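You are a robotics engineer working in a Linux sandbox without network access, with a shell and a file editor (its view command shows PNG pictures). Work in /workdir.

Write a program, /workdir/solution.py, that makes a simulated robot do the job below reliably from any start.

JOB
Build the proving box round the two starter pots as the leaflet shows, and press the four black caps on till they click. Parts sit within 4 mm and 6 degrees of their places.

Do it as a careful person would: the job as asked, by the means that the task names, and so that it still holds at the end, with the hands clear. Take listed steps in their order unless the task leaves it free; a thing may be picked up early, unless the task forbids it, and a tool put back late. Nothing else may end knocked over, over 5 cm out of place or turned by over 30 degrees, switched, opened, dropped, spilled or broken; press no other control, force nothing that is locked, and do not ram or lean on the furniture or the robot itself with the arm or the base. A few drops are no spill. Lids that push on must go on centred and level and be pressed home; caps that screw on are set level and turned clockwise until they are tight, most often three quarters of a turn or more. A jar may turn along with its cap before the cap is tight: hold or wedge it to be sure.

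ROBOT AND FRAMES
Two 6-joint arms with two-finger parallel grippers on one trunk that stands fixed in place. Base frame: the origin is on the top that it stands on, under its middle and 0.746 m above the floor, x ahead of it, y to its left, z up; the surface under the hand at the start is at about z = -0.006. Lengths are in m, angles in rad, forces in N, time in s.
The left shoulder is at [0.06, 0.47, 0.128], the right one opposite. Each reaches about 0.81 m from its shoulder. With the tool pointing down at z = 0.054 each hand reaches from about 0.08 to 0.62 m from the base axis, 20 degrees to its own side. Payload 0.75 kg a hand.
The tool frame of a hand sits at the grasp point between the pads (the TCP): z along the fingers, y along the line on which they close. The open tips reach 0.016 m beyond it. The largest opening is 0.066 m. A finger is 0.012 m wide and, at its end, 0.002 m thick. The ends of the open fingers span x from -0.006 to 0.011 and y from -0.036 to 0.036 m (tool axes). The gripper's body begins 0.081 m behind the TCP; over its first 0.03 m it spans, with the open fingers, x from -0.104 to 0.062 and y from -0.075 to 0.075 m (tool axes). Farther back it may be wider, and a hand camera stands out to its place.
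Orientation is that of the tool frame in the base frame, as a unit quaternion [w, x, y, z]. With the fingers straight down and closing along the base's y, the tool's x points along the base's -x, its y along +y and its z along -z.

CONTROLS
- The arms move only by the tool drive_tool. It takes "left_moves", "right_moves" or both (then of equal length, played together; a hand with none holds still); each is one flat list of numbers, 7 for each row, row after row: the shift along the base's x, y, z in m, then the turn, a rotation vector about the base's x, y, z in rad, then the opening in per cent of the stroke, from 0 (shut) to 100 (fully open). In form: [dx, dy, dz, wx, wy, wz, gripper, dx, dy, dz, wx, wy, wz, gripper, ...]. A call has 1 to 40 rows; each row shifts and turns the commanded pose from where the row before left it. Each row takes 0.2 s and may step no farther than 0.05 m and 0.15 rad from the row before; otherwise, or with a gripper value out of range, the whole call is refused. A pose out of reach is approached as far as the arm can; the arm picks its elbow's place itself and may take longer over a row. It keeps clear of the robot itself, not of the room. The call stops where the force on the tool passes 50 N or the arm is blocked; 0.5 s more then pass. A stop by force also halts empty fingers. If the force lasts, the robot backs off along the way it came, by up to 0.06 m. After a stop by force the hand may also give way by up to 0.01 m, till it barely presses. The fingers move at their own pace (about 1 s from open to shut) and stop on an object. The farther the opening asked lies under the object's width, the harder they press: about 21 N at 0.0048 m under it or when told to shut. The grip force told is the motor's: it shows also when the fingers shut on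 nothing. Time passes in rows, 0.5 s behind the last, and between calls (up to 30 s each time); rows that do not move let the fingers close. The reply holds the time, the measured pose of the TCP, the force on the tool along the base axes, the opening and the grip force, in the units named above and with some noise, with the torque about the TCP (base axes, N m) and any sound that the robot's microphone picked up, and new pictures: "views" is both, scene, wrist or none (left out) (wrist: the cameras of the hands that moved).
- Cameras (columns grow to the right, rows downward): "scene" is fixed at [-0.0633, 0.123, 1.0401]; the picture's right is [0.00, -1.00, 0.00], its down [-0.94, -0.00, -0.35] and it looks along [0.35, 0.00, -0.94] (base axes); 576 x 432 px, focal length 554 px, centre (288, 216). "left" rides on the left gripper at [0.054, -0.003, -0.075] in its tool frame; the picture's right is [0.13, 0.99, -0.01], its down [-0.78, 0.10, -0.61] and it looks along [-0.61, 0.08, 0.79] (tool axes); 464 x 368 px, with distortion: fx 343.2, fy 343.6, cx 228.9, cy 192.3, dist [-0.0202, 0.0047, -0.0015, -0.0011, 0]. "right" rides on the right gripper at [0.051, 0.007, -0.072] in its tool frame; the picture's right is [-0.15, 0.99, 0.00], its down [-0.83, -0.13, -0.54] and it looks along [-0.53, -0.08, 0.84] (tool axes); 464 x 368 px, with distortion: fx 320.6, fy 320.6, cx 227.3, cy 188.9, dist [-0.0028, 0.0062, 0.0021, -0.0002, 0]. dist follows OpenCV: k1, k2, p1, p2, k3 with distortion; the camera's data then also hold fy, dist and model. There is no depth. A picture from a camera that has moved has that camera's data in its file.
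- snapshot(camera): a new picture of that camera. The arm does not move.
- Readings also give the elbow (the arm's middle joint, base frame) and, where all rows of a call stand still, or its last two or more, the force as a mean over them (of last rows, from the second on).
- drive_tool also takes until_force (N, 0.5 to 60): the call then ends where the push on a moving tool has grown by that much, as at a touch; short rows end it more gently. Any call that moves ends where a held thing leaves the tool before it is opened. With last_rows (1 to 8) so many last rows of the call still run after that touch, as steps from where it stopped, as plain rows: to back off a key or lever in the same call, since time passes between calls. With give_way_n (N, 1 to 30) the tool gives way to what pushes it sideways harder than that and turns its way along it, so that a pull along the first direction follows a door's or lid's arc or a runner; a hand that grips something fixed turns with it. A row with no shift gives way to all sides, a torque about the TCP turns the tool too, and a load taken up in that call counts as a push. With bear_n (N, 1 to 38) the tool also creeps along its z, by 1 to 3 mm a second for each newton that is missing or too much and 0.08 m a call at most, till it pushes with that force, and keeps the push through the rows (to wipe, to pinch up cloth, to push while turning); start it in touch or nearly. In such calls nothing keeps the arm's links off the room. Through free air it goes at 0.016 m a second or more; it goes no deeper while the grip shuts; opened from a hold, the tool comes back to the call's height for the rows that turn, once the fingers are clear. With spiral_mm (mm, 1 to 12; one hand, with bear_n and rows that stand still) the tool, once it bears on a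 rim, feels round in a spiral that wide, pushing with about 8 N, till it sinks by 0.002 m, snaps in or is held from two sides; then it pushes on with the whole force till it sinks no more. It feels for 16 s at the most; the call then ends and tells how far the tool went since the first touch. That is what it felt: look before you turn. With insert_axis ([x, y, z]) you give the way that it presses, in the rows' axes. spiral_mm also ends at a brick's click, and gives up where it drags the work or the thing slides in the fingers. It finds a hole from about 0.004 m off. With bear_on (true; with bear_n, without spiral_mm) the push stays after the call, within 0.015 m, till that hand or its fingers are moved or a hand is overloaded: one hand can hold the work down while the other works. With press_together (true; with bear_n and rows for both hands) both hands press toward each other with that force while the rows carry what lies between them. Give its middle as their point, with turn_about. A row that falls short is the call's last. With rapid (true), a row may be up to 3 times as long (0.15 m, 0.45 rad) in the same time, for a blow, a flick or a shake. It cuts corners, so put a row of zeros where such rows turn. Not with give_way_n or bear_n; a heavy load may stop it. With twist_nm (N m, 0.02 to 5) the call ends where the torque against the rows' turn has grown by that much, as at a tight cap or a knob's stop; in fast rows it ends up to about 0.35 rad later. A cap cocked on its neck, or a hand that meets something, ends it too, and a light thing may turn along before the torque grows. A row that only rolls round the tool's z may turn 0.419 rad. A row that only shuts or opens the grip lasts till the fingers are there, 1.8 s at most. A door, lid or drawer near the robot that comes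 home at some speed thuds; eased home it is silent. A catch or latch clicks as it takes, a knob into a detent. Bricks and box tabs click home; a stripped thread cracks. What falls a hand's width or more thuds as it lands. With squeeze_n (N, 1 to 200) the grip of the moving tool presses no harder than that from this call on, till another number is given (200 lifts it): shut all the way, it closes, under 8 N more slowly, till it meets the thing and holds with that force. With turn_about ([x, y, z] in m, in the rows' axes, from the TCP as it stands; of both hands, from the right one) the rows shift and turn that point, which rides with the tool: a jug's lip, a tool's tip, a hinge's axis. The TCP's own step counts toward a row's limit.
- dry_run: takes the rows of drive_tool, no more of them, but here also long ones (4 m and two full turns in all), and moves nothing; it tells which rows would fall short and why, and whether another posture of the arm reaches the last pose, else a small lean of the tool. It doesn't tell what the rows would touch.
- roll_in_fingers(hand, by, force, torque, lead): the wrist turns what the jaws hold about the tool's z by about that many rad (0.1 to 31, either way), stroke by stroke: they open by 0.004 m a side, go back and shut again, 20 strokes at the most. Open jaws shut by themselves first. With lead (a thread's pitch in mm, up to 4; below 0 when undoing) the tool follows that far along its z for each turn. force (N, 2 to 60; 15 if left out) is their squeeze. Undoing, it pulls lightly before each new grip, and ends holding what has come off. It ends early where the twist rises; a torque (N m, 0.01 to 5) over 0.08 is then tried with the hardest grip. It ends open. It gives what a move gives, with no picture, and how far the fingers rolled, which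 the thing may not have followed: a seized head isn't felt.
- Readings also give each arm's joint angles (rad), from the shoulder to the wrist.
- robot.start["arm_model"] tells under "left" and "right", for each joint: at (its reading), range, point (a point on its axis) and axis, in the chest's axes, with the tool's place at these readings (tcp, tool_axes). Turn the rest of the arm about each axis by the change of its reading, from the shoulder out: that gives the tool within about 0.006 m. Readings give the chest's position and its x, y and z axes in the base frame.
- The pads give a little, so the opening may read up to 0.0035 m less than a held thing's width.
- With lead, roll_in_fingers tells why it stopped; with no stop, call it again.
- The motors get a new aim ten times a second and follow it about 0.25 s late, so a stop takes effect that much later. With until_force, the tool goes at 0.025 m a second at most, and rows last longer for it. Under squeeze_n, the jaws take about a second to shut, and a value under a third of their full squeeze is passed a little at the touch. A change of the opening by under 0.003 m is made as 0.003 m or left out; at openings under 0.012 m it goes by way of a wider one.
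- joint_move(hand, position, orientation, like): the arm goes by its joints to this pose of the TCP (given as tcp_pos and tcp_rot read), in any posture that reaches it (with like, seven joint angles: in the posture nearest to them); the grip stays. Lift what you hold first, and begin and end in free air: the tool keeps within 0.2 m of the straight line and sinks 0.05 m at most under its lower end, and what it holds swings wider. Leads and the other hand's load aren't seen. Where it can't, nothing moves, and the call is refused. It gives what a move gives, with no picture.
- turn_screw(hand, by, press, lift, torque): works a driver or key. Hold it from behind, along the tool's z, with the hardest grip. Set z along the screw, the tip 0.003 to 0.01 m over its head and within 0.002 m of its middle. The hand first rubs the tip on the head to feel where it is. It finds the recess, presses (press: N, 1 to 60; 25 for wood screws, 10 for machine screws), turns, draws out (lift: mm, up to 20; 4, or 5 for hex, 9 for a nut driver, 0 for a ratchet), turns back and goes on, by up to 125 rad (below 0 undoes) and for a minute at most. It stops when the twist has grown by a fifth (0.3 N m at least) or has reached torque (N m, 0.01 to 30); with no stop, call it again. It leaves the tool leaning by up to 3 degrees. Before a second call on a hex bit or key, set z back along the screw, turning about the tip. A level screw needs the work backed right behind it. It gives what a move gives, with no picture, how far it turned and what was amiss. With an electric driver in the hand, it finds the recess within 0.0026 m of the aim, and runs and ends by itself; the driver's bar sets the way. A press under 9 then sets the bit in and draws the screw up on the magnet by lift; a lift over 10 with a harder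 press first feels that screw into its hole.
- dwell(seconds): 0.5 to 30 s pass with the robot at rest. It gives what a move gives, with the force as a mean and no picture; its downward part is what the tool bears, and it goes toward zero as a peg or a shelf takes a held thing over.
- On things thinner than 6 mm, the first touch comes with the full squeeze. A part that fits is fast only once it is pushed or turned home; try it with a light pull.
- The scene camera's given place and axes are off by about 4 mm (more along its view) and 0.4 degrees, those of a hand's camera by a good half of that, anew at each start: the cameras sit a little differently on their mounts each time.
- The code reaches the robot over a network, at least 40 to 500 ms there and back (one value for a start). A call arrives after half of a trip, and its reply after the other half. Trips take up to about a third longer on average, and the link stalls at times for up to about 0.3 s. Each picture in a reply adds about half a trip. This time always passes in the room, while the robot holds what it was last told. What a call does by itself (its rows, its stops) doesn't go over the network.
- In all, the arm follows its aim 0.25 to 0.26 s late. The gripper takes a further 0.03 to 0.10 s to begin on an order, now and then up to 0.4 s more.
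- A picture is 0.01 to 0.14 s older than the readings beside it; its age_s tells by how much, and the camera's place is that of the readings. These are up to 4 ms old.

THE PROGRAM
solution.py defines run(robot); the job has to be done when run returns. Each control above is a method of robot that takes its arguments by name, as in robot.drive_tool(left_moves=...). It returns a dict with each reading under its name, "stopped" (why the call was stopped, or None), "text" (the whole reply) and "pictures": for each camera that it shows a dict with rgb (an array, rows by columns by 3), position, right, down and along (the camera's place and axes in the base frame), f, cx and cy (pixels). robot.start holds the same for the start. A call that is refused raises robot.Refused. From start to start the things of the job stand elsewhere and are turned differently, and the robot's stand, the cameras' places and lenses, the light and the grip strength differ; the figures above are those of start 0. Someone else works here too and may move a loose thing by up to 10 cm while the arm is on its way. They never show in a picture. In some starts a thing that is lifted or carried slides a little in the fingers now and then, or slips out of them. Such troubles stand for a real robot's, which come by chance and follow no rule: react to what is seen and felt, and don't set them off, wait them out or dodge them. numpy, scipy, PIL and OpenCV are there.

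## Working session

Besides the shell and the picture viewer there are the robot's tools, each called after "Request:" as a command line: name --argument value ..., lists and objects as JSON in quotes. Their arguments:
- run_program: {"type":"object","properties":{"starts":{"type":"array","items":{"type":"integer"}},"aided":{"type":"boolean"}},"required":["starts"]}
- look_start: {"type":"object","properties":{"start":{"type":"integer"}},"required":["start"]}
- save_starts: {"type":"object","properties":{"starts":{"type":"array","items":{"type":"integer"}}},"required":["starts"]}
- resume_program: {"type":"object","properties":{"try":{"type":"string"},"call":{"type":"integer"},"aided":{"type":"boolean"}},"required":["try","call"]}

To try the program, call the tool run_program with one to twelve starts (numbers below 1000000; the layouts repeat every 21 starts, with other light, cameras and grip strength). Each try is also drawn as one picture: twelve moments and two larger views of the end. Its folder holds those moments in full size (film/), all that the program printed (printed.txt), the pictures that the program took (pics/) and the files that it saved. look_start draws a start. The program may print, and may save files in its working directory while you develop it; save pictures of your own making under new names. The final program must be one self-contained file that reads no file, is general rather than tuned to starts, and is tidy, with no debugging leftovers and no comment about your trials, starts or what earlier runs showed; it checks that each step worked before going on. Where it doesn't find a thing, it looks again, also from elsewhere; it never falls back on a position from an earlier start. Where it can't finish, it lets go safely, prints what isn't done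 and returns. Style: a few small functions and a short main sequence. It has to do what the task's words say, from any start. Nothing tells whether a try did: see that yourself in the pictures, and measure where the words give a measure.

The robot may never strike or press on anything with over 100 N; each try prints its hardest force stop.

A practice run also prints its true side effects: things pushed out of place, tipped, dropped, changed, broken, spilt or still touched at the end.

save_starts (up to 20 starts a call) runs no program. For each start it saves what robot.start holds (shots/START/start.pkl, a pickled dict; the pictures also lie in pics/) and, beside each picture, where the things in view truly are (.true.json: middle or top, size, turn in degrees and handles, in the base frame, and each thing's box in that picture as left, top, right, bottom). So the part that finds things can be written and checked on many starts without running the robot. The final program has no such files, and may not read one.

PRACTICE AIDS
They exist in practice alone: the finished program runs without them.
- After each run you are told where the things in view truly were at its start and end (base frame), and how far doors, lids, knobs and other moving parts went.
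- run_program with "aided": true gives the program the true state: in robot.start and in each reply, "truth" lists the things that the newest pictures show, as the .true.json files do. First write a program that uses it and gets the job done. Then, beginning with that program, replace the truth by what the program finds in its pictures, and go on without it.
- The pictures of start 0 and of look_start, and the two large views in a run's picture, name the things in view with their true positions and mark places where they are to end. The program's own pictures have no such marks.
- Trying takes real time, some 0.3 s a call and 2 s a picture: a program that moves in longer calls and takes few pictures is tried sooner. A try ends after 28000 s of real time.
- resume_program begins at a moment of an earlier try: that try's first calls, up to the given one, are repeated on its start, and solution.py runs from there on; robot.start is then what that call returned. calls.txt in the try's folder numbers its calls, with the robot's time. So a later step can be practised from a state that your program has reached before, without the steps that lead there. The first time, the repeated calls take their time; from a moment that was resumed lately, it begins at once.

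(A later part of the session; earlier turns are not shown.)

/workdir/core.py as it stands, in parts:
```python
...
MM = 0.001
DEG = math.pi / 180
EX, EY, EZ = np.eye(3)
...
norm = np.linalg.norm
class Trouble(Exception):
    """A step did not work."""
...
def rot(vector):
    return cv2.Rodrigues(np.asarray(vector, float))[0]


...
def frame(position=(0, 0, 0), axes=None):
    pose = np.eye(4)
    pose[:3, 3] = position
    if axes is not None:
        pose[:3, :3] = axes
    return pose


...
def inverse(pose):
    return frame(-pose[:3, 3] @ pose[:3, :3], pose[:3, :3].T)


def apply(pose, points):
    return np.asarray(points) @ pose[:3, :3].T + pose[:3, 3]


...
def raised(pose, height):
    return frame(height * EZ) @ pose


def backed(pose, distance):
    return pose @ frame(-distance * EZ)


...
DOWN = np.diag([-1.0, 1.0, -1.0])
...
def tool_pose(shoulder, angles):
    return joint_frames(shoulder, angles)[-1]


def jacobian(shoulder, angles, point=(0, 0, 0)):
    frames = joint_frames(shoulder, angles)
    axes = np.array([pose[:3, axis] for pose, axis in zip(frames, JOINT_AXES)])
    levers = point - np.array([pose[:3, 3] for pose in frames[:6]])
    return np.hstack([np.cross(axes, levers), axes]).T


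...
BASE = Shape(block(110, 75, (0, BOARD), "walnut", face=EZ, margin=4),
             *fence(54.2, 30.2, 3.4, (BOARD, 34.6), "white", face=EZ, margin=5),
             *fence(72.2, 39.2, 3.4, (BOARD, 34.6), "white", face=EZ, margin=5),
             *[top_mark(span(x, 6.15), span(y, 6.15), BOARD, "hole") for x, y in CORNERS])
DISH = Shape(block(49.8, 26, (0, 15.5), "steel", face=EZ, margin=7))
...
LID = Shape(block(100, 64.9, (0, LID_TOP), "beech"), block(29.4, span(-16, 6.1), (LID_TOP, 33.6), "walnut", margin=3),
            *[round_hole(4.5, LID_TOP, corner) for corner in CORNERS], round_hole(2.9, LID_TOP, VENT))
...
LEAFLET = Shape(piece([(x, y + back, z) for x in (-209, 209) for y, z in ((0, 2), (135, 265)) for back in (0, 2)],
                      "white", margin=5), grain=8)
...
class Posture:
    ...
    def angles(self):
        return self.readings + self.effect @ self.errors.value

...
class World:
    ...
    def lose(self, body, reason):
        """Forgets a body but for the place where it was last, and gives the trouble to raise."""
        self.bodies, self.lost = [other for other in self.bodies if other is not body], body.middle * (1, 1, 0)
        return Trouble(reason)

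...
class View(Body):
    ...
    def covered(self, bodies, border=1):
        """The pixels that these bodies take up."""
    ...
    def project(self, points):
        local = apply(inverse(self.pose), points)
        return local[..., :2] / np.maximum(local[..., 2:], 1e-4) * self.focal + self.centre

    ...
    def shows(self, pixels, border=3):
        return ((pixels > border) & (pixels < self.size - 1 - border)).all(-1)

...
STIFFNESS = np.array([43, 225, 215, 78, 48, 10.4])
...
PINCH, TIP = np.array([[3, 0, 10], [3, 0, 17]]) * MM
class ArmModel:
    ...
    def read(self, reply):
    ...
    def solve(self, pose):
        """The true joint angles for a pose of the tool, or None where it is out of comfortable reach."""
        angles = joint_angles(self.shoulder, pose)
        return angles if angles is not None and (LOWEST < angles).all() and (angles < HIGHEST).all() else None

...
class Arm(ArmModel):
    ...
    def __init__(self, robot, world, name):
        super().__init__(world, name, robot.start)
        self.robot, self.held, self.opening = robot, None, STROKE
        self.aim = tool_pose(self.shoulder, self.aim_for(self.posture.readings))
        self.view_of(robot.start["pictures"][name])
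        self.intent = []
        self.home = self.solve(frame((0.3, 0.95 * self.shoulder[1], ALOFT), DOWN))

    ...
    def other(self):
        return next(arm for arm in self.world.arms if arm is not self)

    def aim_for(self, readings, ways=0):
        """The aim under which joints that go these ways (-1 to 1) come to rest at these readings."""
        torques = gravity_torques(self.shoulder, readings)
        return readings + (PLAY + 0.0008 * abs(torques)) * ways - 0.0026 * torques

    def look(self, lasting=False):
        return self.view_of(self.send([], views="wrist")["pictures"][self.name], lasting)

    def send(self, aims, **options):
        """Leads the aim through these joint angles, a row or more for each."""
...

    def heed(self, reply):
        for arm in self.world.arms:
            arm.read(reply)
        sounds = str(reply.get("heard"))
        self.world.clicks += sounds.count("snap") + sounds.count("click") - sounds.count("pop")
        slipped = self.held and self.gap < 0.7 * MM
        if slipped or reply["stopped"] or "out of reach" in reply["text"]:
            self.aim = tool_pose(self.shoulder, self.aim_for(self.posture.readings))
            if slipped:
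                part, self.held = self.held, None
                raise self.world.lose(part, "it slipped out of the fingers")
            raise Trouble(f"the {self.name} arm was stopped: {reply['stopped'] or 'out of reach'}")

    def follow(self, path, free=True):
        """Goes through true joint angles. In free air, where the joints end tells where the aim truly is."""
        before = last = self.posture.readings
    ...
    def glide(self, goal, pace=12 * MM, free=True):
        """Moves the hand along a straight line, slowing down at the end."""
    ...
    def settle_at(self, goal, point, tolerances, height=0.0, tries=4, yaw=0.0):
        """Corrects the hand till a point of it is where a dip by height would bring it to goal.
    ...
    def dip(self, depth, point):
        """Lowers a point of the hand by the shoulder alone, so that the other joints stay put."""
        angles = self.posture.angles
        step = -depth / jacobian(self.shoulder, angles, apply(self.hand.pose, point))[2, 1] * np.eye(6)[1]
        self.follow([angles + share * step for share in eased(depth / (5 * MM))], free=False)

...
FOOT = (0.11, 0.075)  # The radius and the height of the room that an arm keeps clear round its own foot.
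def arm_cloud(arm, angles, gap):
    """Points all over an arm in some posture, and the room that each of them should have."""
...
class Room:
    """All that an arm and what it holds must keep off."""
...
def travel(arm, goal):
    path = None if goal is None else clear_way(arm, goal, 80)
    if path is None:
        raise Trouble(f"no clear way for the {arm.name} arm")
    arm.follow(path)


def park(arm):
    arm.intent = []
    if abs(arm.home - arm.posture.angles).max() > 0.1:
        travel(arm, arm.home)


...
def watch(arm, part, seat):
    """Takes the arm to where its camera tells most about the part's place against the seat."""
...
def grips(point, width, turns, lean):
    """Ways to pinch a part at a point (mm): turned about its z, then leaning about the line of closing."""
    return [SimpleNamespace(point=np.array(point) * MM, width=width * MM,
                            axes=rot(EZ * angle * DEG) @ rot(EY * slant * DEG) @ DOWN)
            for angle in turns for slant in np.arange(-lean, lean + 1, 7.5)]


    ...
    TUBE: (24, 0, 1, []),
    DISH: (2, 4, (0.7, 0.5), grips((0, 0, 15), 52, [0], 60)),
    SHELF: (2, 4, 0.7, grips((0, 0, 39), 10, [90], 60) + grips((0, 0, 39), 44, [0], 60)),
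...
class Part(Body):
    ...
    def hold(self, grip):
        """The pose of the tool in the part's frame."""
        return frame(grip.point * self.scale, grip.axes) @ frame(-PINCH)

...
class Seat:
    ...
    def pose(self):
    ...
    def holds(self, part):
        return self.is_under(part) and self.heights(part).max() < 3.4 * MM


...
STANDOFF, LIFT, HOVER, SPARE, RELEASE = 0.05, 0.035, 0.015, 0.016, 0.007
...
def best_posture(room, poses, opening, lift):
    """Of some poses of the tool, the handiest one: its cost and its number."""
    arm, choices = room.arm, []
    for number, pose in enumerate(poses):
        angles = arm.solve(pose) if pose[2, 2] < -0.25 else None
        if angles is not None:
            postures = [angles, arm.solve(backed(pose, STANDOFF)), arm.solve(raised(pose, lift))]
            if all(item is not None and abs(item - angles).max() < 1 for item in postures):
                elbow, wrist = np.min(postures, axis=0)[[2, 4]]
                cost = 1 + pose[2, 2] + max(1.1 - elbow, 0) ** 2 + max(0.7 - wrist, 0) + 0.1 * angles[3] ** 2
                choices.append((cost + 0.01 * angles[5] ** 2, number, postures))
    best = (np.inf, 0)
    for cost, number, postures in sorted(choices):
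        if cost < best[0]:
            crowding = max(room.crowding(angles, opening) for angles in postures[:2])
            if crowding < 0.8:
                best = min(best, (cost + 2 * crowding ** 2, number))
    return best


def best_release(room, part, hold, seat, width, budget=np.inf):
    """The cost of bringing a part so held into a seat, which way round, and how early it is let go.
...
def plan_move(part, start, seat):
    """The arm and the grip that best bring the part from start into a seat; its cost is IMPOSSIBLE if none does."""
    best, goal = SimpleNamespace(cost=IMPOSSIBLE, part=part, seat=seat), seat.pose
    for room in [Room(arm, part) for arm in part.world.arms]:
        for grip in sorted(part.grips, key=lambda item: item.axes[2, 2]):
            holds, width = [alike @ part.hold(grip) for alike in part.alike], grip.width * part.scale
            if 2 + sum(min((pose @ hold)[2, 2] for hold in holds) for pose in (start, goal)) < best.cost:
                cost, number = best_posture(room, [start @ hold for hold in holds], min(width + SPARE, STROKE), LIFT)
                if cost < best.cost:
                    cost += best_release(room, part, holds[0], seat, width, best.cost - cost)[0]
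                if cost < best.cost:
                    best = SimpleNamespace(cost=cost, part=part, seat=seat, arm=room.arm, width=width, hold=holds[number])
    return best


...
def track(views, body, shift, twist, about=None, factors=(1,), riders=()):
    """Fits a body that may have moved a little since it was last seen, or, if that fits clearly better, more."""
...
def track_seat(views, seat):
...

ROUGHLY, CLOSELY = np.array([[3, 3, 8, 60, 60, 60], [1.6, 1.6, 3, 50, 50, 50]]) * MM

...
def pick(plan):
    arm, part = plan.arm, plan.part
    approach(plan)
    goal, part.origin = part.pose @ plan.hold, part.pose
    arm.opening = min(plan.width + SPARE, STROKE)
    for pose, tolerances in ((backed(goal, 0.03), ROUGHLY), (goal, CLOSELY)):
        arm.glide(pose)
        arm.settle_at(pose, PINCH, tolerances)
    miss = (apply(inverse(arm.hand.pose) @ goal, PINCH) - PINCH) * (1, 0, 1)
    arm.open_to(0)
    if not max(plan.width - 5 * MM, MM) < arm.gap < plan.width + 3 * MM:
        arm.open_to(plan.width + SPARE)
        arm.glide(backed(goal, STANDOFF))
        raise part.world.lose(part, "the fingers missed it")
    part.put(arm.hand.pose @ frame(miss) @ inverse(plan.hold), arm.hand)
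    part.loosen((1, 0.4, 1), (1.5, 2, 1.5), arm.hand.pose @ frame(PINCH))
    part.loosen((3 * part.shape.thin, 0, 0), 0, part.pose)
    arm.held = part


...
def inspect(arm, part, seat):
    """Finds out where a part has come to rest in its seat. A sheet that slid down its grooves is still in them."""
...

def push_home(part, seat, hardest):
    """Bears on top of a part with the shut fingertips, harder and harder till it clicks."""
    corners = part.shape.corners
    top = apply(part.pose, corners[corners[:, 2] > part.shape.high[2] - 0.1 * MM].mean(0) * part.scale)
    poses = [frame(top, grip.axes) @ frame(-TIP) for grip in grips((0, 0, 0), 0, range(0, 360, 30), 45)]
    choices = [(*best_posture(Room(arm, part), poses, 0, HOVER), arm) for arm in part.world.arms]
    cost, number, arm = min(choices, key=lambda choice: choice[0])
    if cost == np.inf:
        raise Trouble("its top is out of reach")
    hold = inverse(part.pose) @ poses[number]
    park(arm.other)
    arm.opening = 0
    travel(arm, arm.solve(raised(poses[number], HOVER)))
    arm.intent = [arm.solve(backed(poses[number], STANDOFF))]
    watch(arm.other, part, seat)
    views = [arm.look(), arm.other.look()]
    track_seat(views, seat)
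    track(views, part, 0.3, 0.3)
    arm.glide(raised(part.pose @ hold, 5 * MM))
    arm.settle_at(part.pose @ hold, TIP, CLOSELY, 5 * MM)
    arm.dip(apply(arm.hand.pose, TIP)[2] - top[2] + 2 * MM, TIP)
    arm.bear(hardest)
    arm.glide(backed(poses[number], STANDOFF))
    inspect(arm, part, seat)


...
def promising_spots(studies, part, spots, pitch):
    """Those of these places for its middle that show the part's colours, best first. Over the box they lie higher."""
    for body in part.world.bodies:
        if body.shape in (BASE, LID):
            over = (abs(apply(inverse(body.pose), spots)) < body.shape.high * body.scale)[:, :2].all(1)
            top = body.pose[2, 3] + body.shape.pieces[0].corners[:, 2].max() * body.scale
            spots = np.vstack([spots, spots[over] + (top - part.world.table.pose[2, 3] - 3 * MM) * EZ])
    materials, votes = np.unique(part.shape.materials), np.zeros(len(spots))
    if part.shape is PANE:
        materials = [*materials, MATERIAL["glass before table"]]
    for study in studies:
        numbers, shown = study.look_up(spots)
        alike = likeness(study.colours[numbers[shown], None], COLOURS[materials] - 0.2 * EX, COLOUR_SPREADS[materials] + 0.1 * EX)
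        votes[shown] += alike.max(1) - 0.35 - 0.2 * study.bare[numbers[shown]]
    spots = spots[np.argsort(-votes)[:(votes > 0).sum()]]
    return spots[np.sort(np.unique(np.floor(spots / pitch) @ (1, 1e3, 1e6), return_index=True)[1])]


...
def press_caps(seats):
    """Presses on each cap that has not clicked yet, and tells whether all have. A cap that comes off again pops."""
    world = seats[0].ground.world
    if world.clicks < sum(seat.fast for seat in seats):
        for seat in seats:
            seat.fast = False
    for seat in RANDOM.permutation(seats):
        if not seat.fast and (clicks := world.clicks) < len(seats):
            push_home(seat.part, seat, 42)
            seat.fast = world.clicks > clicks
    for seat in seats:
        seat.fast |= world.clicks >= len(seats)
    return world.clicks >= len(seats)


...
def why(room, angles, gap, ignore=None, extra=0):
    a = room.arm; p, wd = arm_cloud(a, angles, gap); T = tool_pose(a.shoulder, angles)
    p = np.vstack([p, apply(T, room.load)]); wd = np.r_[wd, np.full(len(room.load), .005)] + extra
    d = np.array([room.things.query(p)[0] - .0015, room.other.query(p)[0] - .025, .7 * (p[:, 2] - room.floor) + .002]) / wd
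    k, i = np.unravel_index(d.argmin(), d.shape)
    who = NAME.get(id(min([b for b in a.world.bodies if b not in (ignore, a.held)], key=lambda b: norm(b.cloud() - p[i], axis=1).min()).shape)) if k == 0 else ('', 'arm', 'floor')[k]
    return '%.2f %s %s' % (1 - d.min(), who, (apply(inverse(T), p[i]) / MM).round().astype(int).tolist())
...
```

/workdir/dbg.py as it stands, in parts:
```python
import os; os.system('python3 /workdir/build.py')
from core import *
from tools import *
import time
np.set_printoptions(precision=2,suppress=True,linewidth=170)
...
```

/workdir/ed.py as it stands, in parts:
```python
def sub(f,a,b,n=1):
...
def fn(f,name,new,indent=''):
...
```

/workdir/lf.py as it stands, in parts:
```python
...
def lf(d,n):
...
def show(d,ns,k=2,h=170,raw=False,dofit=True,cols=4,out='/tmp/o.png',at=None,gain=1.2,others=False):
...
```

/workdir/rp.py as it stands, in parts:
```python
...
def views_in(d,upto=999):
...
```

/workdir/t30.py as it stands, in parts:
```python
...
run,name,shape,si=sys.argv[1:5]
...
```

```bash
cd /workdir && cat > t36.py <<'E'
from lf import *
import glob
np.set_printoptions(precision=2)
for run,name in (('015_start9','fill66'),):
  S,step=lf(run,name); w=S[0].ground.world; p=[b for b in w.bodies if b.shape is DISH][0]; a=w.arms[0]; room=Room(a,p)
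  for off in (-25,0,25):
    for g in grips((off,0,15),52,[0,180],60):
        T=p.pose@p.hold(g); Q=[a.solve(x) for x in (T,backed(T,STANDOFF))]
        if Q[0] is None or Q[1] is None: continue
        d=[]
        for q in Q:
            P,wd=arm_cloud(a,q,.066); P=P[wd<.027]; x=(np.c_[norm((P-a.shoulder)[:,:2],axis=1),P[:,2]]-FOOT).max(1); d+=[round(x.min()/MM),(apply(inverse(tool_pose(a.shoulder,q)),P[x.argmin()])/MM).astype(int).tolist()]
        print(off,T[:3,2],T[:3,0],*d,why(room,Q[0],.066,p))
show('015_start4',[1,2],k=3,h=250,raw=True,dofit=False)
E
python3 t36.py
```

```text
-25 [-0.49  0.71 -0.51] [ 0.31 -0.41 -0.86] -1 [-20, 72, -58] 24 [-2, 32, 17] 1.06 RYE [32, 33, -118]
-25 [-0.44  0.65 -0.62] [ 0.37 -0.5  -0.78] -4 [-11, 70, -52] 20 [-11, 44, -9] 0.99 RYE [32, 61, -84]
-25 [-0.39  0.58 -0.72] [ 0.43 -0.58 -0.7 ] -6 [-4, 72, -52] 16 [-11, 44, -9] 0.62 RYE [32, 61, -84]
-25 [-0.33  0.5  -0.8 ] [ 0.47 -0.65 -0.6 ] -8 [1, 69, -45] 12 [-11, 44, -9] 0.28 SHELF [16, -72, -45]
-25 [-0.27  0.41 -0.87] [ 0.51 -0.71 -0.49] -9 [8, 70, -45] 11 [-3, 44, -9] 0.22 SHELF [23, -74, -45]
-25 [-0.2   0.31 -0.93] [ 0.54 -0.75 -0.37] -11 [7, 66, -37] 9 [1, 44, -9] -0.07 SHELF [26, -74, -45]
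-25 [-0.12  0.21 -0.97] [ 0.56 -0.79 -0.24] -12 [14, 67, -38] 7 [2, 41, -1] -0.71 SHELF [26, -74, -45]
-25 [ 0.43 -0.58 -0.7 ] [ 0.39 -0.58  0.72] -26 [-16, 71, -55] -4 [-4, 49, -23] 0.41 floor [-106, 24, -81]
-25 [ 0.47 -0.65 -0.6 ] [ 0.33 -0.5   0.8 ] -28 [-7, 71, -52] -4 [9, 46, -15] 1.27 floor [-106, 24, -81]
-25 [ 0.51 -0.71 -0.49] [ 0.27 -0.41  0.87] -29 [-1, 75, -56] -8 [4, 64, -38] 2.11 floor [-106, 8, -81]
-25 [ 0.51 -0.71 -0.49] [-0.27  0.41 -0.87] -31 [9, -75, -52] -9 [7, -66, -38] 0.31 floor [64, -22, -64]
-25 [ 0.47 -0.65 -0.6 ] [-0.33  0.5  -0.8 ] -31 [20, -75, -48] -11 [15, -62, -30] -0.54 floor [64, -22, -64]
-25 [ 0.43 -0.58 -0.7 ] [-0.39  0.58 -0.72] -31 [27, -75, -46] -4 [10, -49, -23] -1.40 floor [64, -22, -64]
-25 [-0.12  0.21 -0.97] [-0.56  0.79  0.24] -15 [16, -63, -30] 6 [12, -40, -2] -0.01 RYE [-106, -24, -81]
-25 [-0.2   0.31 -0.93] [-0.54  0.75  0.37] -15 [16, -63, -29] 8 [12, -40, -2] 0.53 WHEAT [-106, 16, -93]
-25 [-0.27  0.41 -0.87] [-0.51  0.71  0.49] -15 [15, -63, -30] 9 [13, -43, -8] 1.02 WHEAT [-106, 24, -93]
-25 [-0.33  0.5  -0.8 ] [-0.47  0.65  0.6 ] -13 [16, -62, -30] 13 [15, -45, -14] 0.93 WHEAT [-106, -8, -127]
-25 [-0.39  0.58 -0.72] [-0.43  0.58  0.7 ] -11 [14, -67, -38] 16 [11, -64, -33] 1.02 WHEAT [-94, -4, -150]
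-25 [-0.44  0.65 -0.62] [-0.37  0.5   0.78] -11 [21, -68, -38] 17 [15, -62, -30] 1.07 floor [-106, -24, -81]
-25 [-0.49  0.71 -0.51] [-0.31  0.41  0.86] -9 [26, -74, -45] 22 [26, -74, -46] 1.91 floor [-106, -20, -81]
0 [-0.49  0.71 -0.51] [ 0.31 -0.41 -0.86] -15 [-7, 71, -52] 10 [-11, 44, -9] 1.00 SHELF [27, -67, -46]
0 [-0.44  0.65 -0.62] [ 0.37 -0.5  -0.78] -16 [3, 73, -52] 7 [-11, 44, -9] 0.67 SHELF [21, -75, -60]
0 [-0.39  0.58 -0.72] [ 0.43 -0.58 -0.7 ] -18 [9, 75, -52] 4 [-11, 44, -9] 0.49 SHELF [27, -75, -66]
0 [-0.33  0.5  -0.8 ] [ 0.47 -0.65 -0.6 ] -19 [12, 71, -45] 3 [-3, 44, -9] 0.24 SHELF [27, -75, -53]
0 [-0.27  0.41 -0.87] [ 0.51 -0.71 -0.49] -19 [14, 67, -38] 3 [2, 43, -7] -0.43 SHELF [27, -75, -46]
0 [ 0.31 -0.41 -0.86] [ 0.49 -0.71  0.51] -16 [16, 63, -29] 0 [2, 43, -7] -1.31 floor [-106, 24, -81]
0 [ 0.37 -0.5  -0.78] [ 0.44 -0.65  0.62] -18 [-2, 64, -44] 1 [7, 44, -9] -0.44 floor [-106, 24, -81]
0 [ 0.43 -0.58 -0.7 ] [ 0.39 -0.58  0.72] -21 [11, 64, -33] 2 [13, 43, -8] 0.43 floor [-106, 24, -81]
0 [ 0.47 -0.65 -0.6 ] [ 0.33 -0.5   0.8 ] -22 [3, 71, -48] 3 [4, 64, -38] 1.29 floor [-106, 24, -81]
0 [ 0.51 -0.71 -0.49] [ 0.27 -0.41  0.87] -23 [12, 71, -45] -1 [16, 63, -30] 2.12 floor [-106, 8, -81]
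0 [ 0.51 -0.71 -0.49] [-0.27  0.41 -0.87] -20 [-4, -72, -51] 6 [-17, -51, -29] 0.33 floor [64, -22, -64]
0 [ 0.47 -0.65 -0.6 ] [-0.33  0.5  -0.8 ] -21 [3, -71, -48] 2 [7, -66, -38] -0.52 floor [64, -22, -64]
0 [ 0.43 -0.58 -0.7 ] [-0.39  0.58 -0.72] -22 [8, -70, -45] 0 [15, -62, -29] -1.37 floor [64, -22, -64]
0 [ 0.37 -0.5  -0.78] [-0.44  0.65 -0.62] -23 [20, -74, -48] 1 [1, -44, -9] -2.22 floor [64, -22, -64]
0 [ 0.31 -0.41 -0.86] [-0.49  0.71 -0.51] -22 [26, -74, -45] 1 [7, -44, -9] -3.05 floor [64, -22, -64]
0 [-0.27  0.41 -0.87] [-0.51  0.71  0.49] -16 [16, -63, -30] 2 [12, -40, -2] 0.55 RYE [-106, -24, -96]
0 [-0.33  0.5  -0.8 ] [-0.47  0.65  0.6 ] -18 [15, -62, -30] 4 [7, -44, -9] 0.91 WHEAT [-106, 24, -127]
0 [-0.39  0.58 -0.72] [-0.43  0.58  0.7 ] -20 [16, -63, -29] 5 [13, -43, -8] 1.04 WHEAT [-94, 8, -150]
0 [-0.44  0.65 -0.62] [-0.37  0.5   0.78] -19 [8, -70, -45] 7 [7, -66, -37] 1.09 floor [-106, -24, -81]
0 [-0.49  0.71 -0.51] [-0.31  0.41  0.86] -18 [15, -72, -45] 5 [15, -62, -29] 1.93 floor [-106, -20, -81]
25 [-0.49  0.71 -0.51] [ 0.31 -0.41 -0.86] -27 [4, 75, -53] -3 [7, 65, -38] 0.72 RYE [32, 38, -145]
25 [-0.44  0.65 -0.62] [ 0.37 -0.5  -0.78] -26 [20, 75, -48] -6 [11, 64, -33] 0.47 SHELF [26, -75, -79]
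25 [-0.39  0.58 -0.72] [ 0.43 -0.58 -0.7 ] -28 [20, 75, -48] -2 [16, 63, -30] -0.01 SHELF [32, -75, -66]
25 [ 0.17 -0.21 -0.96] [ 0.55 -0.79  0.27] -16 [15, 62, -30] 4 [4, 41, -1] -2.96 floor [-106, 24, -81]
25 [ 0.24 -0.31 -0.92] [ 0.52 -0.75  0.4 ] -16 [16, 63, -30] 5 [12, 40, -2] -2.14 floor [-106, 24, -81]
25 [ 0.31 -0.41 -0.86] [ 0.49 -0.71  0.51] -17 [16, 63, -29] 7 [13, 43, -8] -1.29 floor [-106, 24, -81]
25 [ 0.37 -0.5  -0.78] [ 0.44 -0.65  0.62] -17 [16, 63, -30] 9 [13, 43, -8] -0.42 floor [-106, 24, -81]
25 [ 0.43 -0.58 -0.7 ] [ 0.39 -0.58  0.72] -16 [14, 67, -38] 12 [17, 48, -24] 0.45 floor [-106, 24, -81]
25 [ 0.47 -0.65 -0.6 ] [ 0.33 -0.5   0.8 ] -14 [21, 69, -38] 10 [16, 62, -29] 1.31 floor [-106, 24, -81]
25 [ 0.51 -0.71 -0.49] [ 0.27 -0.41  0.87] -14 [21, 69, -37] 15 [26, 75, -45] 2.14 floor [-106, 8, -81]
25 [ 0.51 -0.71 -0.49] [-0.27  0.41 -0.87] -7 [-16, -71, -55] 19 [-11, -44, -9] 0.36 floor [64, -22, -64]
25 [ 0.47 -0.65 -0.6 ] [-0.33  0.5  -0.8 ] -10 [-7, -71, -52] 15 [-11, -44, -9] -0.49 floor [64, -22, -64]
25 [ 0.43 -0.58 -0.7 ] [-0.39  0.58 -0.72] -12 [-1, -71, -50] 11 [-11, -44, -9] -1.35 floor [64, -22, -64]
25 [ 0.37 -0.5  -0.78] [-0.44  0.65 -0.62] -14 [1, -69, -45] 7 [-11, -44, -9] -2.19 floor [64, -22, -64]
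25 [ 0.31 -0.41 -0.86] [-0.49  0.71 -0.51] -14 [12, -71, -45] 6 [-3, -44, -9] -3.02 floor [64, -22, -64]
25 [ 0.24 -0.31 -0.92] [-0.52  0.75 -0.4 ] -16 [7, -66, -37] 6 [2, -43, -7] -3.06 floor [-50, -179, -84]
25 [-0.33  0.5  -0.8 ] [-0.47  0.65  0.6 ] -18 [15, -63, -29] -2 [1, -44, -9] 0.62 RYE [-106, -24, -125]
25 [-0.39  0.58 -0.72] [-0.43  0.58  0.7 ] -23 [-11, -70, -52] -2 [7, -44, -9] 0.82 WHEAT [-106, 24, -150]
25 [-0.44  0.65 -0.62] [-0.37  0.5   0.78] -25 [-4, -72, -52] -1 [15, -45, -14] 1.11 floor [-106, -24, -81]
25 [-0.49  0.71 -0.51] [-0.31  0.41  0.86] -26 [3, -71, -48] -4 [7, -66, -37] 1.95 floor [-106, -20, -81]
```

View /tmp/o.png

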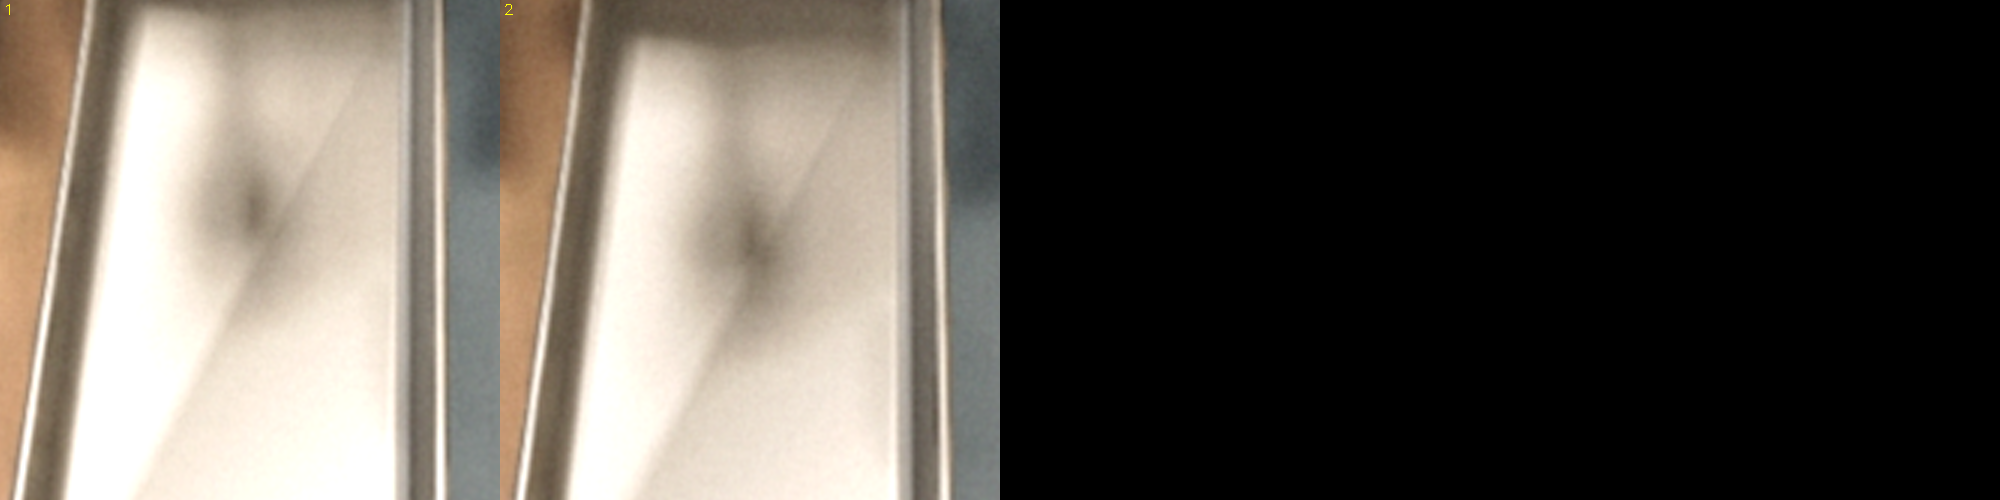

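```bash
cd /workdir && cat > e1.py <<'E'
from ed import *
fn('h_parts','grips','''
def grips(point, width, turns, lean, cost=0.0):
    """Ways to pinch a part at a point (mm): turned about its z, then leaning about the line of closing."""
    return [SimpleNamespace(point=np.array(point) * MM, width=width * MM, cost=cost,
                            axes=rot(EZ * angle * DEG) @ rot(EY * slant * DEG) @ DOWN)
            for angle in turns for slant in np.arange(-lean, lean + 1, 7.5)]
''')
sub('h_parts','''grips((0, 0, 15), 52, [0], 60)),''','''grips((0, 0, 15), 52, [0], 60) + grips((0, 25.2, 14), 1.6, [0, 180], 45, 0.7)
           + grips((49, 0, 14), 1.6, [90, 270], 45, 0.9)),''')
sub('i_moves','''sorted(part.grips, key=lambda item: item.axes[2, 2])''','''sorted(part.grips, key=lambda item: item.cost + 2 * item.axes[2, 2])''')
sub('i_moves','''            if 2 + sum(min(''','''            if grip.cost + 2 + sum(min(''')
sub('i_moves','''                    cost += best_release(room, part, holds[0], seat, width, best.cost - cost)[0]''','''                    cost += grip.cost + best_release(room, part, holds[0], seat, width, best.cost - cost)[0]''')
sub('i_moves','''                choices.append((cost + 0.01 * angles[5] ** 2, number, postures))''','''                cost += sum(math.exp(-norm(postures - stop, axis=1).min() / 0.25) for stop in arm.stops)
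                choices.append((cost + 0.01 * angles[5] ** 2, number, postures))''')
sub('e_arm','''        self.intent = []
''','''        self.intent, self.stops = [], []
''')
fn('e_arm','heed','''
    def heed(self, reply):
        gap, sounds = self.gap, str(reply.get("heard"))
        for arm in self.world.arms:
            arm.read(reply)
        self.world.clicks += sounds.count("snap") + sounds.count("click") - sounds.count("pop")
        slipped = self.held and (self.gap < min(0.7 * MM, gap - MM) or "left the tool" in reply["text"])
        if slipped or reply["stopped"] or "out of reach" in reply["text"]:
            self.aim = tool_pose(self.shoulder, self.aim_for(self.posture.readings))
            if slipped:
                part, self.held = self.held, None
                raise self.world.lose(part, "it slipped out of the fingers")
            self.stops.append(self.posture.angles)
            raise Trouble(f"the {self.name} arm was stopped: {reply['stopped'] or 'out of reach'}")
''','    ')
fn('e_arm','bear','''
    def bear(self, hardest, point):
        """Lets a point of the hand push straight down, harder and harder till a click is heard, and eases off."""
        rest, clicks = self.aim_for(self.posture.readings), self.world.clicks
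        give = -jacobian(self.shoulder, self.posture.angles, apply(self.hand.pose, point))[2] / STIFFNESS
        for force in np.arange(3, hardest + 1, 3):
            self.send([rest + force * give])
            if self.world.clicks != clicks:
                break
        self.send([rest + 0.6 * force * give, rest + 0.3 * force * give, self.aim_for(self.posture.readings)])
''','    ')
sub('j_handle','''if not max(plan.width - 5 * MM, MM) < arm.gap''','''if not 0.9 * plan.width - 2.6 * MM < arm.gap''')
fn('j_handle','push_home','''
def lowest_tip(axes):
    """The point with which the shut fingertips, held this way, meet a level face."""
    return TIP - np.clip(axes[2, 0] / 0.08, -1, 1) * 4.6 * MM * EX


def push_home(part, seat, hardest):
    """Bears on the middle of a part's top with the shut fingertips, harder and harder till it clicks."""
    corners = part.shape.corners
    top = corners[corners[:, 2] > part.shape.high[2] - 0.1 * MM].mean(0) * part.scale
    poses = [frame(apply(part.pose, top), grip.axes) @ frame(-lowest_tip(grip.axes))
             for grip in grips((0, 0, 0), 0, range(0, 360, 30), 45)]
    choices = [(*best_posture(Room(arm, part), poses, 0, HOVER), arm) for arm in part.world.arms]
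    cost, number, arm = min(choices, key=lambda choice: choice[0])
    if cost == np.inf:
        raise Trouble("its top is out of reach")
    axes = poses[number][:3, :3]
    park(arm.other)
    arm.opening = 0
    travel(arm, arm.solve(raised(poses[number], HOVER)))
    arm.intent = [arm.solve(backed(poses[number], STANDOFF))]
    watch(arm.other, part, seat)
    views = [arm.look(), arm.other.look()]
    track_seat(views, seat)
    track(views, part, 0.3, 0.3)
    touch(arm, frame(apply(part.pose, top), axes), lowest_tip(axes))
    arm.bear(hardest, lowest_tip(axes))
    arm.glide(backed(poses[number], STANDOFF))
    inspect(arm, part, seat)
''')
sub('j_handle','''def lowest_tip(axes):''','''def touch(arm, target, point):
    """Brings a point of the hand down on a target."""
    goal = target @ frame(-point)
    arm.glide(raised(goal, 5 * MM))
    arm.settle_at(goal, point, FINELY, 5 * MM, 12)
    arm.dip(apply(arm.hand.pose, point)[2] - target[2, 3] + 2.5 * MM, point)


def lowest_tip(axes):''')
sub('j_handle','''ROUGHLY, CLOSELY = np.array([[3, 3, 8, 60, 60, 60], [1.6, 1.6, 3, 50, 50, 50]]) * MM''','''ROUGHLY, CLOSELY, FINELY = np.array([[3, 3, 8, 60, 60, 60], [1.6, 1.6, 3, 50, 50, 50], [0.9, 0.9, 3, 25, 25, 80]]) * MM''')
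sub('m_job','push_home(seat.part, seat, 42)','push_home(seat.part, seat, 45)')
E
python3 e1.py; grep -h "left the tool" runs/01*/dev.txt | cut -c1-220; grep -h "picked gap" runs/015*/dev.txt | awk '{print $8, $8-$6}' | sort -n | awk '{k=int($1/2); if(!(k in lo)||$2<lo[k])lo[k]=$2; if(!(k in hi)||$2>hi[k])hi[k]=$2} END{for(k in lo)print 2*k,lo[k],hi[k]}' | sort -n | tr '\n' ';'; ls /tmp/f19/fits | grep fill | sort -V | tail -12
```

```text
[176 546s cpu52] TEXT stopped in row 7 (left hand): the held thing left the tool; the commanded pose is now the measured one
2 1.1 1.3;4 0.6 1.1;10 -1.2 0.9;12 -1.8 -1.3;18 0.7 1.5;20 0.8 1.5;30 1.8 1.8;32 1.5 1.5;34 1.9 1.9;40 0.8 1.1;42 1.1 1.1;48 0.2 1;50 0.9 1;52 0.3 0.6;54 0.3 0.8;fill68.pkl
fill91.pkl
fill114.pkl
fill136.pkl
fill158.pkl
fill183.pkl
fill208.pkl
fill235.pkl
fill279.pkl
fill308.pkl
```

```bash
cd /workdir && cat > e1.py <<'E'
from ed import *
sub('k_find','''    for body in part.world.bodies:
        if body.shape in (BASE, LID):
            over = (abs(apply(inverse(body.pose), spots)) < body.shape.high * body.scale)[:, :2].all(1)
''','''    for body in part.world.bodies:
        local = apply(inverse(body.pose), spots)
        if body.shape is LEAFLET:
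            spots = spots[(abs(local[:, 0]) > body.shape.high[0] + 0.02) | (local[:, 1] < 0)]
        elif body.shape in (BASE, LID):
            over = (abs(local) < body.shape.high * body.scale)[:, :2].all(1)
''')
E
python3 e1.py; cat rp.py; cat t24.py | head -30; grep -E "PLAN|TROUBLE" /tmp/f19/dev.txt | tail -4 | cut -c1-140;  python3 t30.py /tmp/f19 fill308 PANEL 8
```

```text
from dbg import *
import core
def calls(d):
    f=open(f'runs/{d}/calls.pkl','rb'); L=[]
    try:
        while 1: L.append(pickle.load(f))
    except EOFError: return L
def views_in(d,upto=999):
    L=calls(d); S=L[0][2]; w=World(); A={k:ArmModel(w,k,S) for k in('left','right')}; V=[]
    for k,a in A.items(): v=a.view_of(S['pictures'][k]); fit([v],v.fingers); a.held=None
    for _,kw,r in L[1:upto]:
        for a in A.values(): a.read(r)
        for k,p in r['pictures'].items(): V.append(A[k].view_of(p,True))
    return w,V,S.get('truth')
def stock(d):
    w,V,T=views_in(d); V=V[:30]; b=find_base(studied(V[:24])); w.bodies.append(b)
    for v in V[24:]: fit([v],[b],.6); fit([v],v.fingers)
    return w,V,T,b
from rp import *
import sv
K=((LEAFLET,1),(LID,1),(SHELF,1),(RYE,1),(WHEAT,1),(DISH,1),(PANEL,2),(POST,4),(PANE,2),(CAP,4),(THERMOMETER,1),(TUBE,1))
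_bw=core.best_way; out=[]; W=[]
def bw(views,part,pose):
    r=_bw(views,part,pose)
    if r.score: part.put(r.pose,part.world.table); W.append((r.score,colour_match(r.views,part)))
    return r
core.best_way=bw
def centre(p): return apply(p.pose,(p.shape.low+p.shape.high)/2*p.scale)
def prep(n):
    if isinstance(n,str): return stock(n)
    w,V,T=sv.views_of(n); b=find_base(studied(V)); w.bodies.append(b); return w,V,T,b
def detect(n,extra=True):
    global out
    w,V,T,b=prep(n); s=T[0]['size'][0]/.22; out=[]; t0=time.time(); w.S=S=studied(V)
    for sh,k in K:
        out.append('|'+NAME[id(sh)][:4]); W.clear(); find(S,sh,k); out+=[('%d/%d' if sh is CAP else '%d%.0s')%(100*a,100*c) for a,c in sorted(W)[::-1][max(k-2,0):k+1]]
        F=[x for x in w.bodies if x.shape is sh]
        if len(F)<k: out.append('COUNT%d'%len(F))
        for x in F[k:]: w.bodies.remove(x)
        for t in T:
            if TRUE.get(t['name']) is sh and F:
                p=min(F[:k],key=lambda p:norm(centre(p)-t['centre'])); e=norm(apply(inverse(b.pose),centre(p))-(b.shape.low+b.shape.high)/2*s-(np.array(t['centre'])-T[0]['centre'])@rot(EZ*T[0]['yaw']*DEG))/MM
                m={POST:360,LID:360}.get(sh,180); y=(heading(p.pose)/DEG-t['yaw']+m/2)%m-m/2
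                if e>5 or abs(y)>3 and len(p.alike)<3: out.append('ERR%.0fmm,%.0fdeg'%(e,y))
    print(n,'%.0fs'%(time.time()-t0),'s%+.3f'%(w.scale-s),' '.join(out)); return w,V,T,b
def mosaic(w,V,n):
    g=np.stack(np.meshgrid(np.arange(.8,-.1,-.004),np.arange(.85,-.85,-.004),[w.table.pose[2,3]],indexing='ij'),-1)[:,:,0]; S=np.zeros(g.shape); W=np.zeros(g.shape[:2])+1e-12
    for v in V:
[308 705s cpu15] TROUBLE fake @ flook<fill<persist<build<run<run
[308 705s cpu15] TROUBLE fake @ flook<fill<persist<build<run<run
[308 705s cpu15] TROUBLE fake @ flook<fill<persist<build<run<run
[308 705s cpu15] TROUBLE fake @ persist<build<run<run<<module>Traceback (most recent call last):
  File "/workdir/t30.py", line 4, in <module>
    S,step=lf(run,name); w=S[0].ground.world; p=[b for b in w.bodies if b.shape is SHAPES[shape] and not b.seat][0]; seat=S[int(si)]
           ~~^^^^^^^^^^
  File "/workdir/lf.py", line 13, in lf
    d=d if d[0]=='/' else '/workdir/runs/'+d; l=Load(open(f'{d}/fits/{n}.pkl','rb')); l.d=d; r=l.load()
                                                                                               ~~~~~~^^
  File "/workdir/lf.py", line 9, in persistent_load
    if p[0]=='room': return np.load(f'{s.d}/fits/room.npy')
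                            ~~~~~~~^^^^^^^^^^^^^^^^^^^^^^^^
    fid = stack.enter_context(open(os.fspath(file), "rb"))
                              ~~~~^^^^^^^^^^^^^^^^^^^^^^^
FileNotFoundError: [Errno 2] No such file or directory: '/tmp/f19/fits/room.npy'
```

View /workdir/runs/015_start8/film.png

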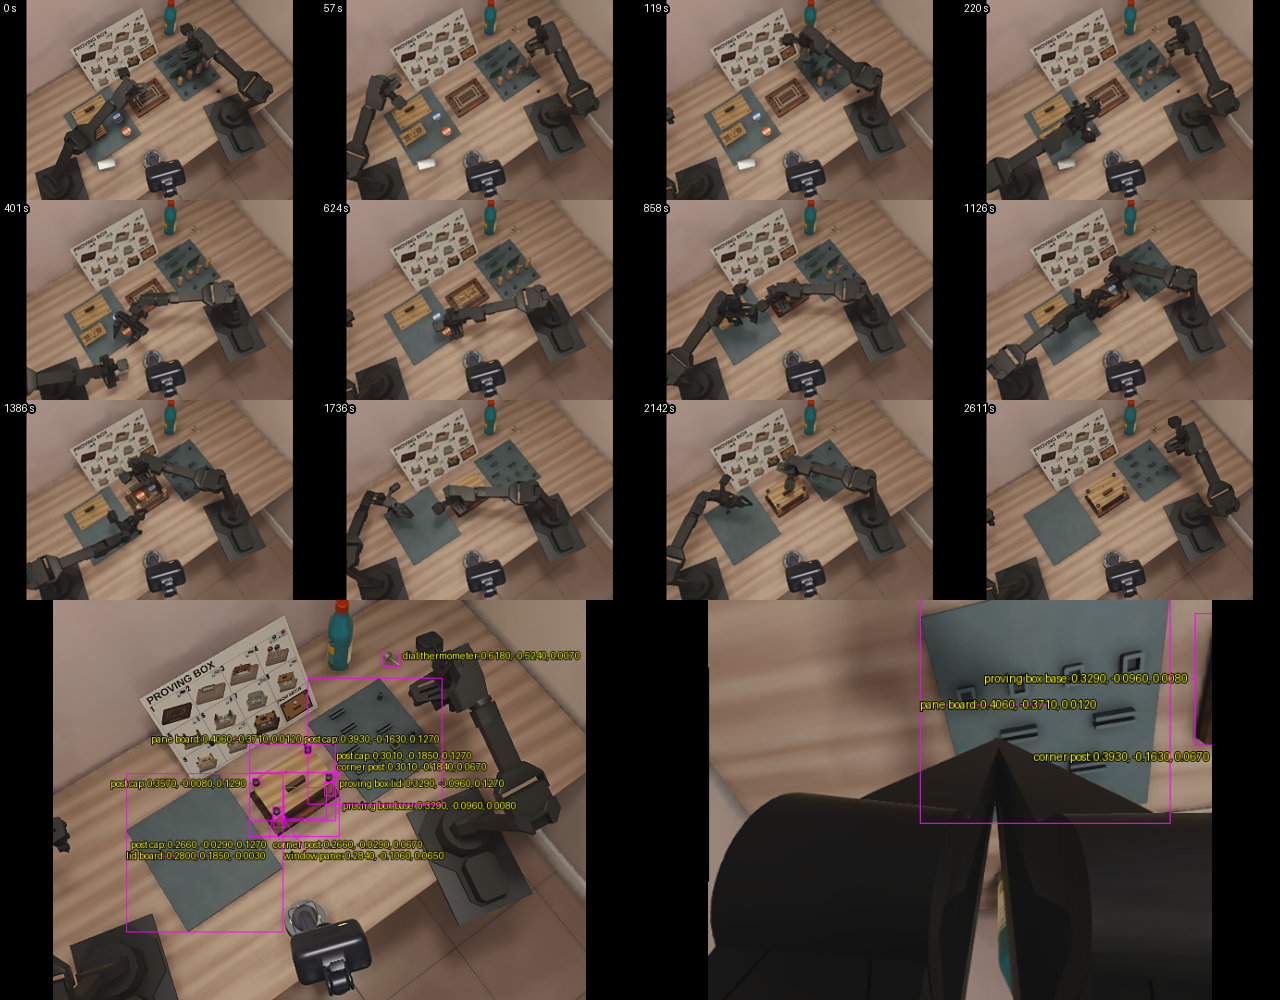

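```bash
cd /workdir && cat fake.py | head -80; cat > t37.py <<'E'
from rp import *
w,V,T=views_in('013_start13'); V=V[:30]
X,Y=np.meshgrid(np.arange(.7,-.01,-.07),np.arange(.72,-.73,-.08),indexing='ij'); P=np.stack([X,Y,0*X],-1); n=np.zeros(X.shape)
for v in V:
    px=v.project(P); ok=v.shows(px,10); c=v.covered(v.robot,7); i=np.clip(px,0,v.size-1).astype(int); n+=ok&~c[i[...,1],i[...,0]]
print(np.c_[X[:,0]*100,n].astype(int))
E
python3 t37.py
```

```text
"""kinematic fake robot; the stock comes from the real survey logs (cached) or from truth"""
from lf import *
import core,t1
class Fake:
    Refused=RuntimeError
    def __init__(s,n):
        s.start=load(n); s.r=dict(s.start); s.r['stopped']=None; s.q={}; s.aim={}; s.sh={}; s.sg={}; s.rows=0; s.width=0
        for a in('left','right'):
            m=ArmModel(World(),a,s.start); s.q[a]=m.posture.readings; s.sh[a]=m.shoulder; s.sg[a]=m.signs; s.aim[a]=tool_pose(m.shoulder,s.q[a]-.0026*gravity_torques(m.shoulder,s.q[a]))
    def drive_tool(s,**kw):
        for a in('left','right'):
            for row in np.reshape(kw.get(a+'_moves',[]),(-1,7)):
                assert norm(row[:3])<=.05 and norm(row[3:6])<=.15 and 0<=row[6]<=100
                s.aim[a]=stepped(s.aim[a],row[:6]); q=joint_angles(s.sh[a],s.aim[a]); assert abs(q-s.q[a]).max()<.7,(q,s.q[a]); g=gravity_torques(s.sh[a],q); q=q+.0026*g; P=PLAY+.0008*abs(g); s.q[a]=np.clip(s.q[a],q-P,q+P)
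                s.r[a+'_finger_gap']=row[6]*.00066 or s.width; s.rows+=1; s.r['time']+=.2
            s.r[a+'_joint angles']=np.insert(s.q[a]*s.sg[a],2,0); s.r[a+'_tcp_pos']=tool_pose(s.sh[a],s.q[a])[:3,3]
        s.r['time']+=.7
        return dict(s.r,text='')
def ffit(views,bodies,*a,**k):
    w=bodies[0].world; modes=free_modes(views,bodies); P=np.eye(modes.shape[1]); n=0
    for _,e in expected_edges(views,bodies,modes): P+=e.rates.T*e.precision@e.rates; n+=e.weight.sum()
    good=n>4 and (not a or a[0]<.9)
    if good: w.covariance-=modes@(np.eye(len(P))-np.linalg.inv(P))@modes.T
    r=SimpleNamespace(good=good,support=.9,amount=n,surprise=0); DEV.res.append(r); return r
def fstock(base):
    w=base.world; T=t1.truth(N); s=T[0]['size'][0]/.22; w.size.value=np.array([s]); w.covariance[0,0]=.01**2; z0=T[0]['foot_top_z'][0]
    for t in T:
        if t['name'] not in SH: continue
        sh=SHAPES[SH[t['name']]]; b=base if sh is BASE else Part(w,sh); R=rot(EZ*t['yaw']*DEG)@rot(EY*round(t['tilt']/90)*np.pi/2)
        b.put(frame(t['centre']-R@(sh.low+sh.high)/2*s+EZ*(-.005-z0),R),w.table); b.loosen((1,1,.5*(sh is not BASE)),(0,0,.5),frame(b.middle)); w.bodies.append(b)
    core.survey(base); w.room=w.room*0+1; return True
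core.fit=ffit; core.take_stock=fstock; core.colour_match=lambda *a:1; core.face_grooves=lambda *a:0; core.studied=lambda v:v
def flook(base,shape,count):
    if shape is not CAP and shape is not THERMOMETER: raise Trouble('fake')
    for k in range(count): b=Part(base.world,shape); b.put(base.pose@frame((.2+.05*k,-.07,.01+.016*(shape is not CAP)),rot(EY*np.pi/2*(shape is not CAP))),base.world.table); base.world.bodies.append(b)
core.look_again=flook
core.wrap(Arm,'bear',None,lambda r,x,s,f:setattr(s.world,'clicks',s.world.clicks+1))
core.wrap(None,'pick',lambda p:setattr(F,'width',p.width))
if __name__=='__main__':
    for N in map(int,sys.argv[1:]):
        F=Fake(N); T=t1.truth(N); t1_=t1.truth; t1.truth=lambda n:T; os.makedirs(f'/tmp/f{N}',exist_ok=True); os.chdir(f'/tmp/f{N}'); DEV.calls=0; core.run(F); os.chdir('/workdir'); t1.truth=t1_
        L=open(f'/tmp/f{N}/dev.txt').read().split('\n'); print(N,'|'.join(l.split('PLAN')[1].split('[')[0].replace('lean ','').replace('left ','L').replace('right ','R') for l in L if 'PLAN' in l),L[-2][:95]); print('\n'.join([l[:150] for l in L if 'TROUBLE' in l][:4]))
[[70  2  2  2  2  4  5  4  4  4  4  4  4  5  6  5  4  3  3  3]
 [62  3  3  3  4  6  6  5  5  5  6  7  8  7  9  7  5  3  4  3]
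 [55  3  4  3  6  7  7  8  6  5  8 10 12  9 11  9  7  5  6  5]
 [48  4  4  5  7  8 10 10  8 11 14 15 14 12 11 11  9  8  6  5]
 [41  4  5  7  7  7 10 10 10 13 15 17 14 13 12 12  9  9  6  5]
 [34  3  5  7  7  8 10 10 12 15 18 17 15 15 14 12  9  9  6  5]
 [27  5  5  7  7  9 10 10 12 15 15 14 15 14 13 12  9  9  6  4]
 [20  5  5  6  5  7  9 10 13 13 14 16 14 15 14 12  8  8  6  3]
 [13  4  4  4  4  5  9 10 12 15 14 15 16 13 10  7  4  4  4  3]
 [ 6  3  3  3  1  5  6  6  9 11 12 13 13 12  7  2  2  1  2  2]
 [ 0  3  2  2  2  2  4  6  8 10 10  9 10  9  8  2  1  1  1  1]]
```

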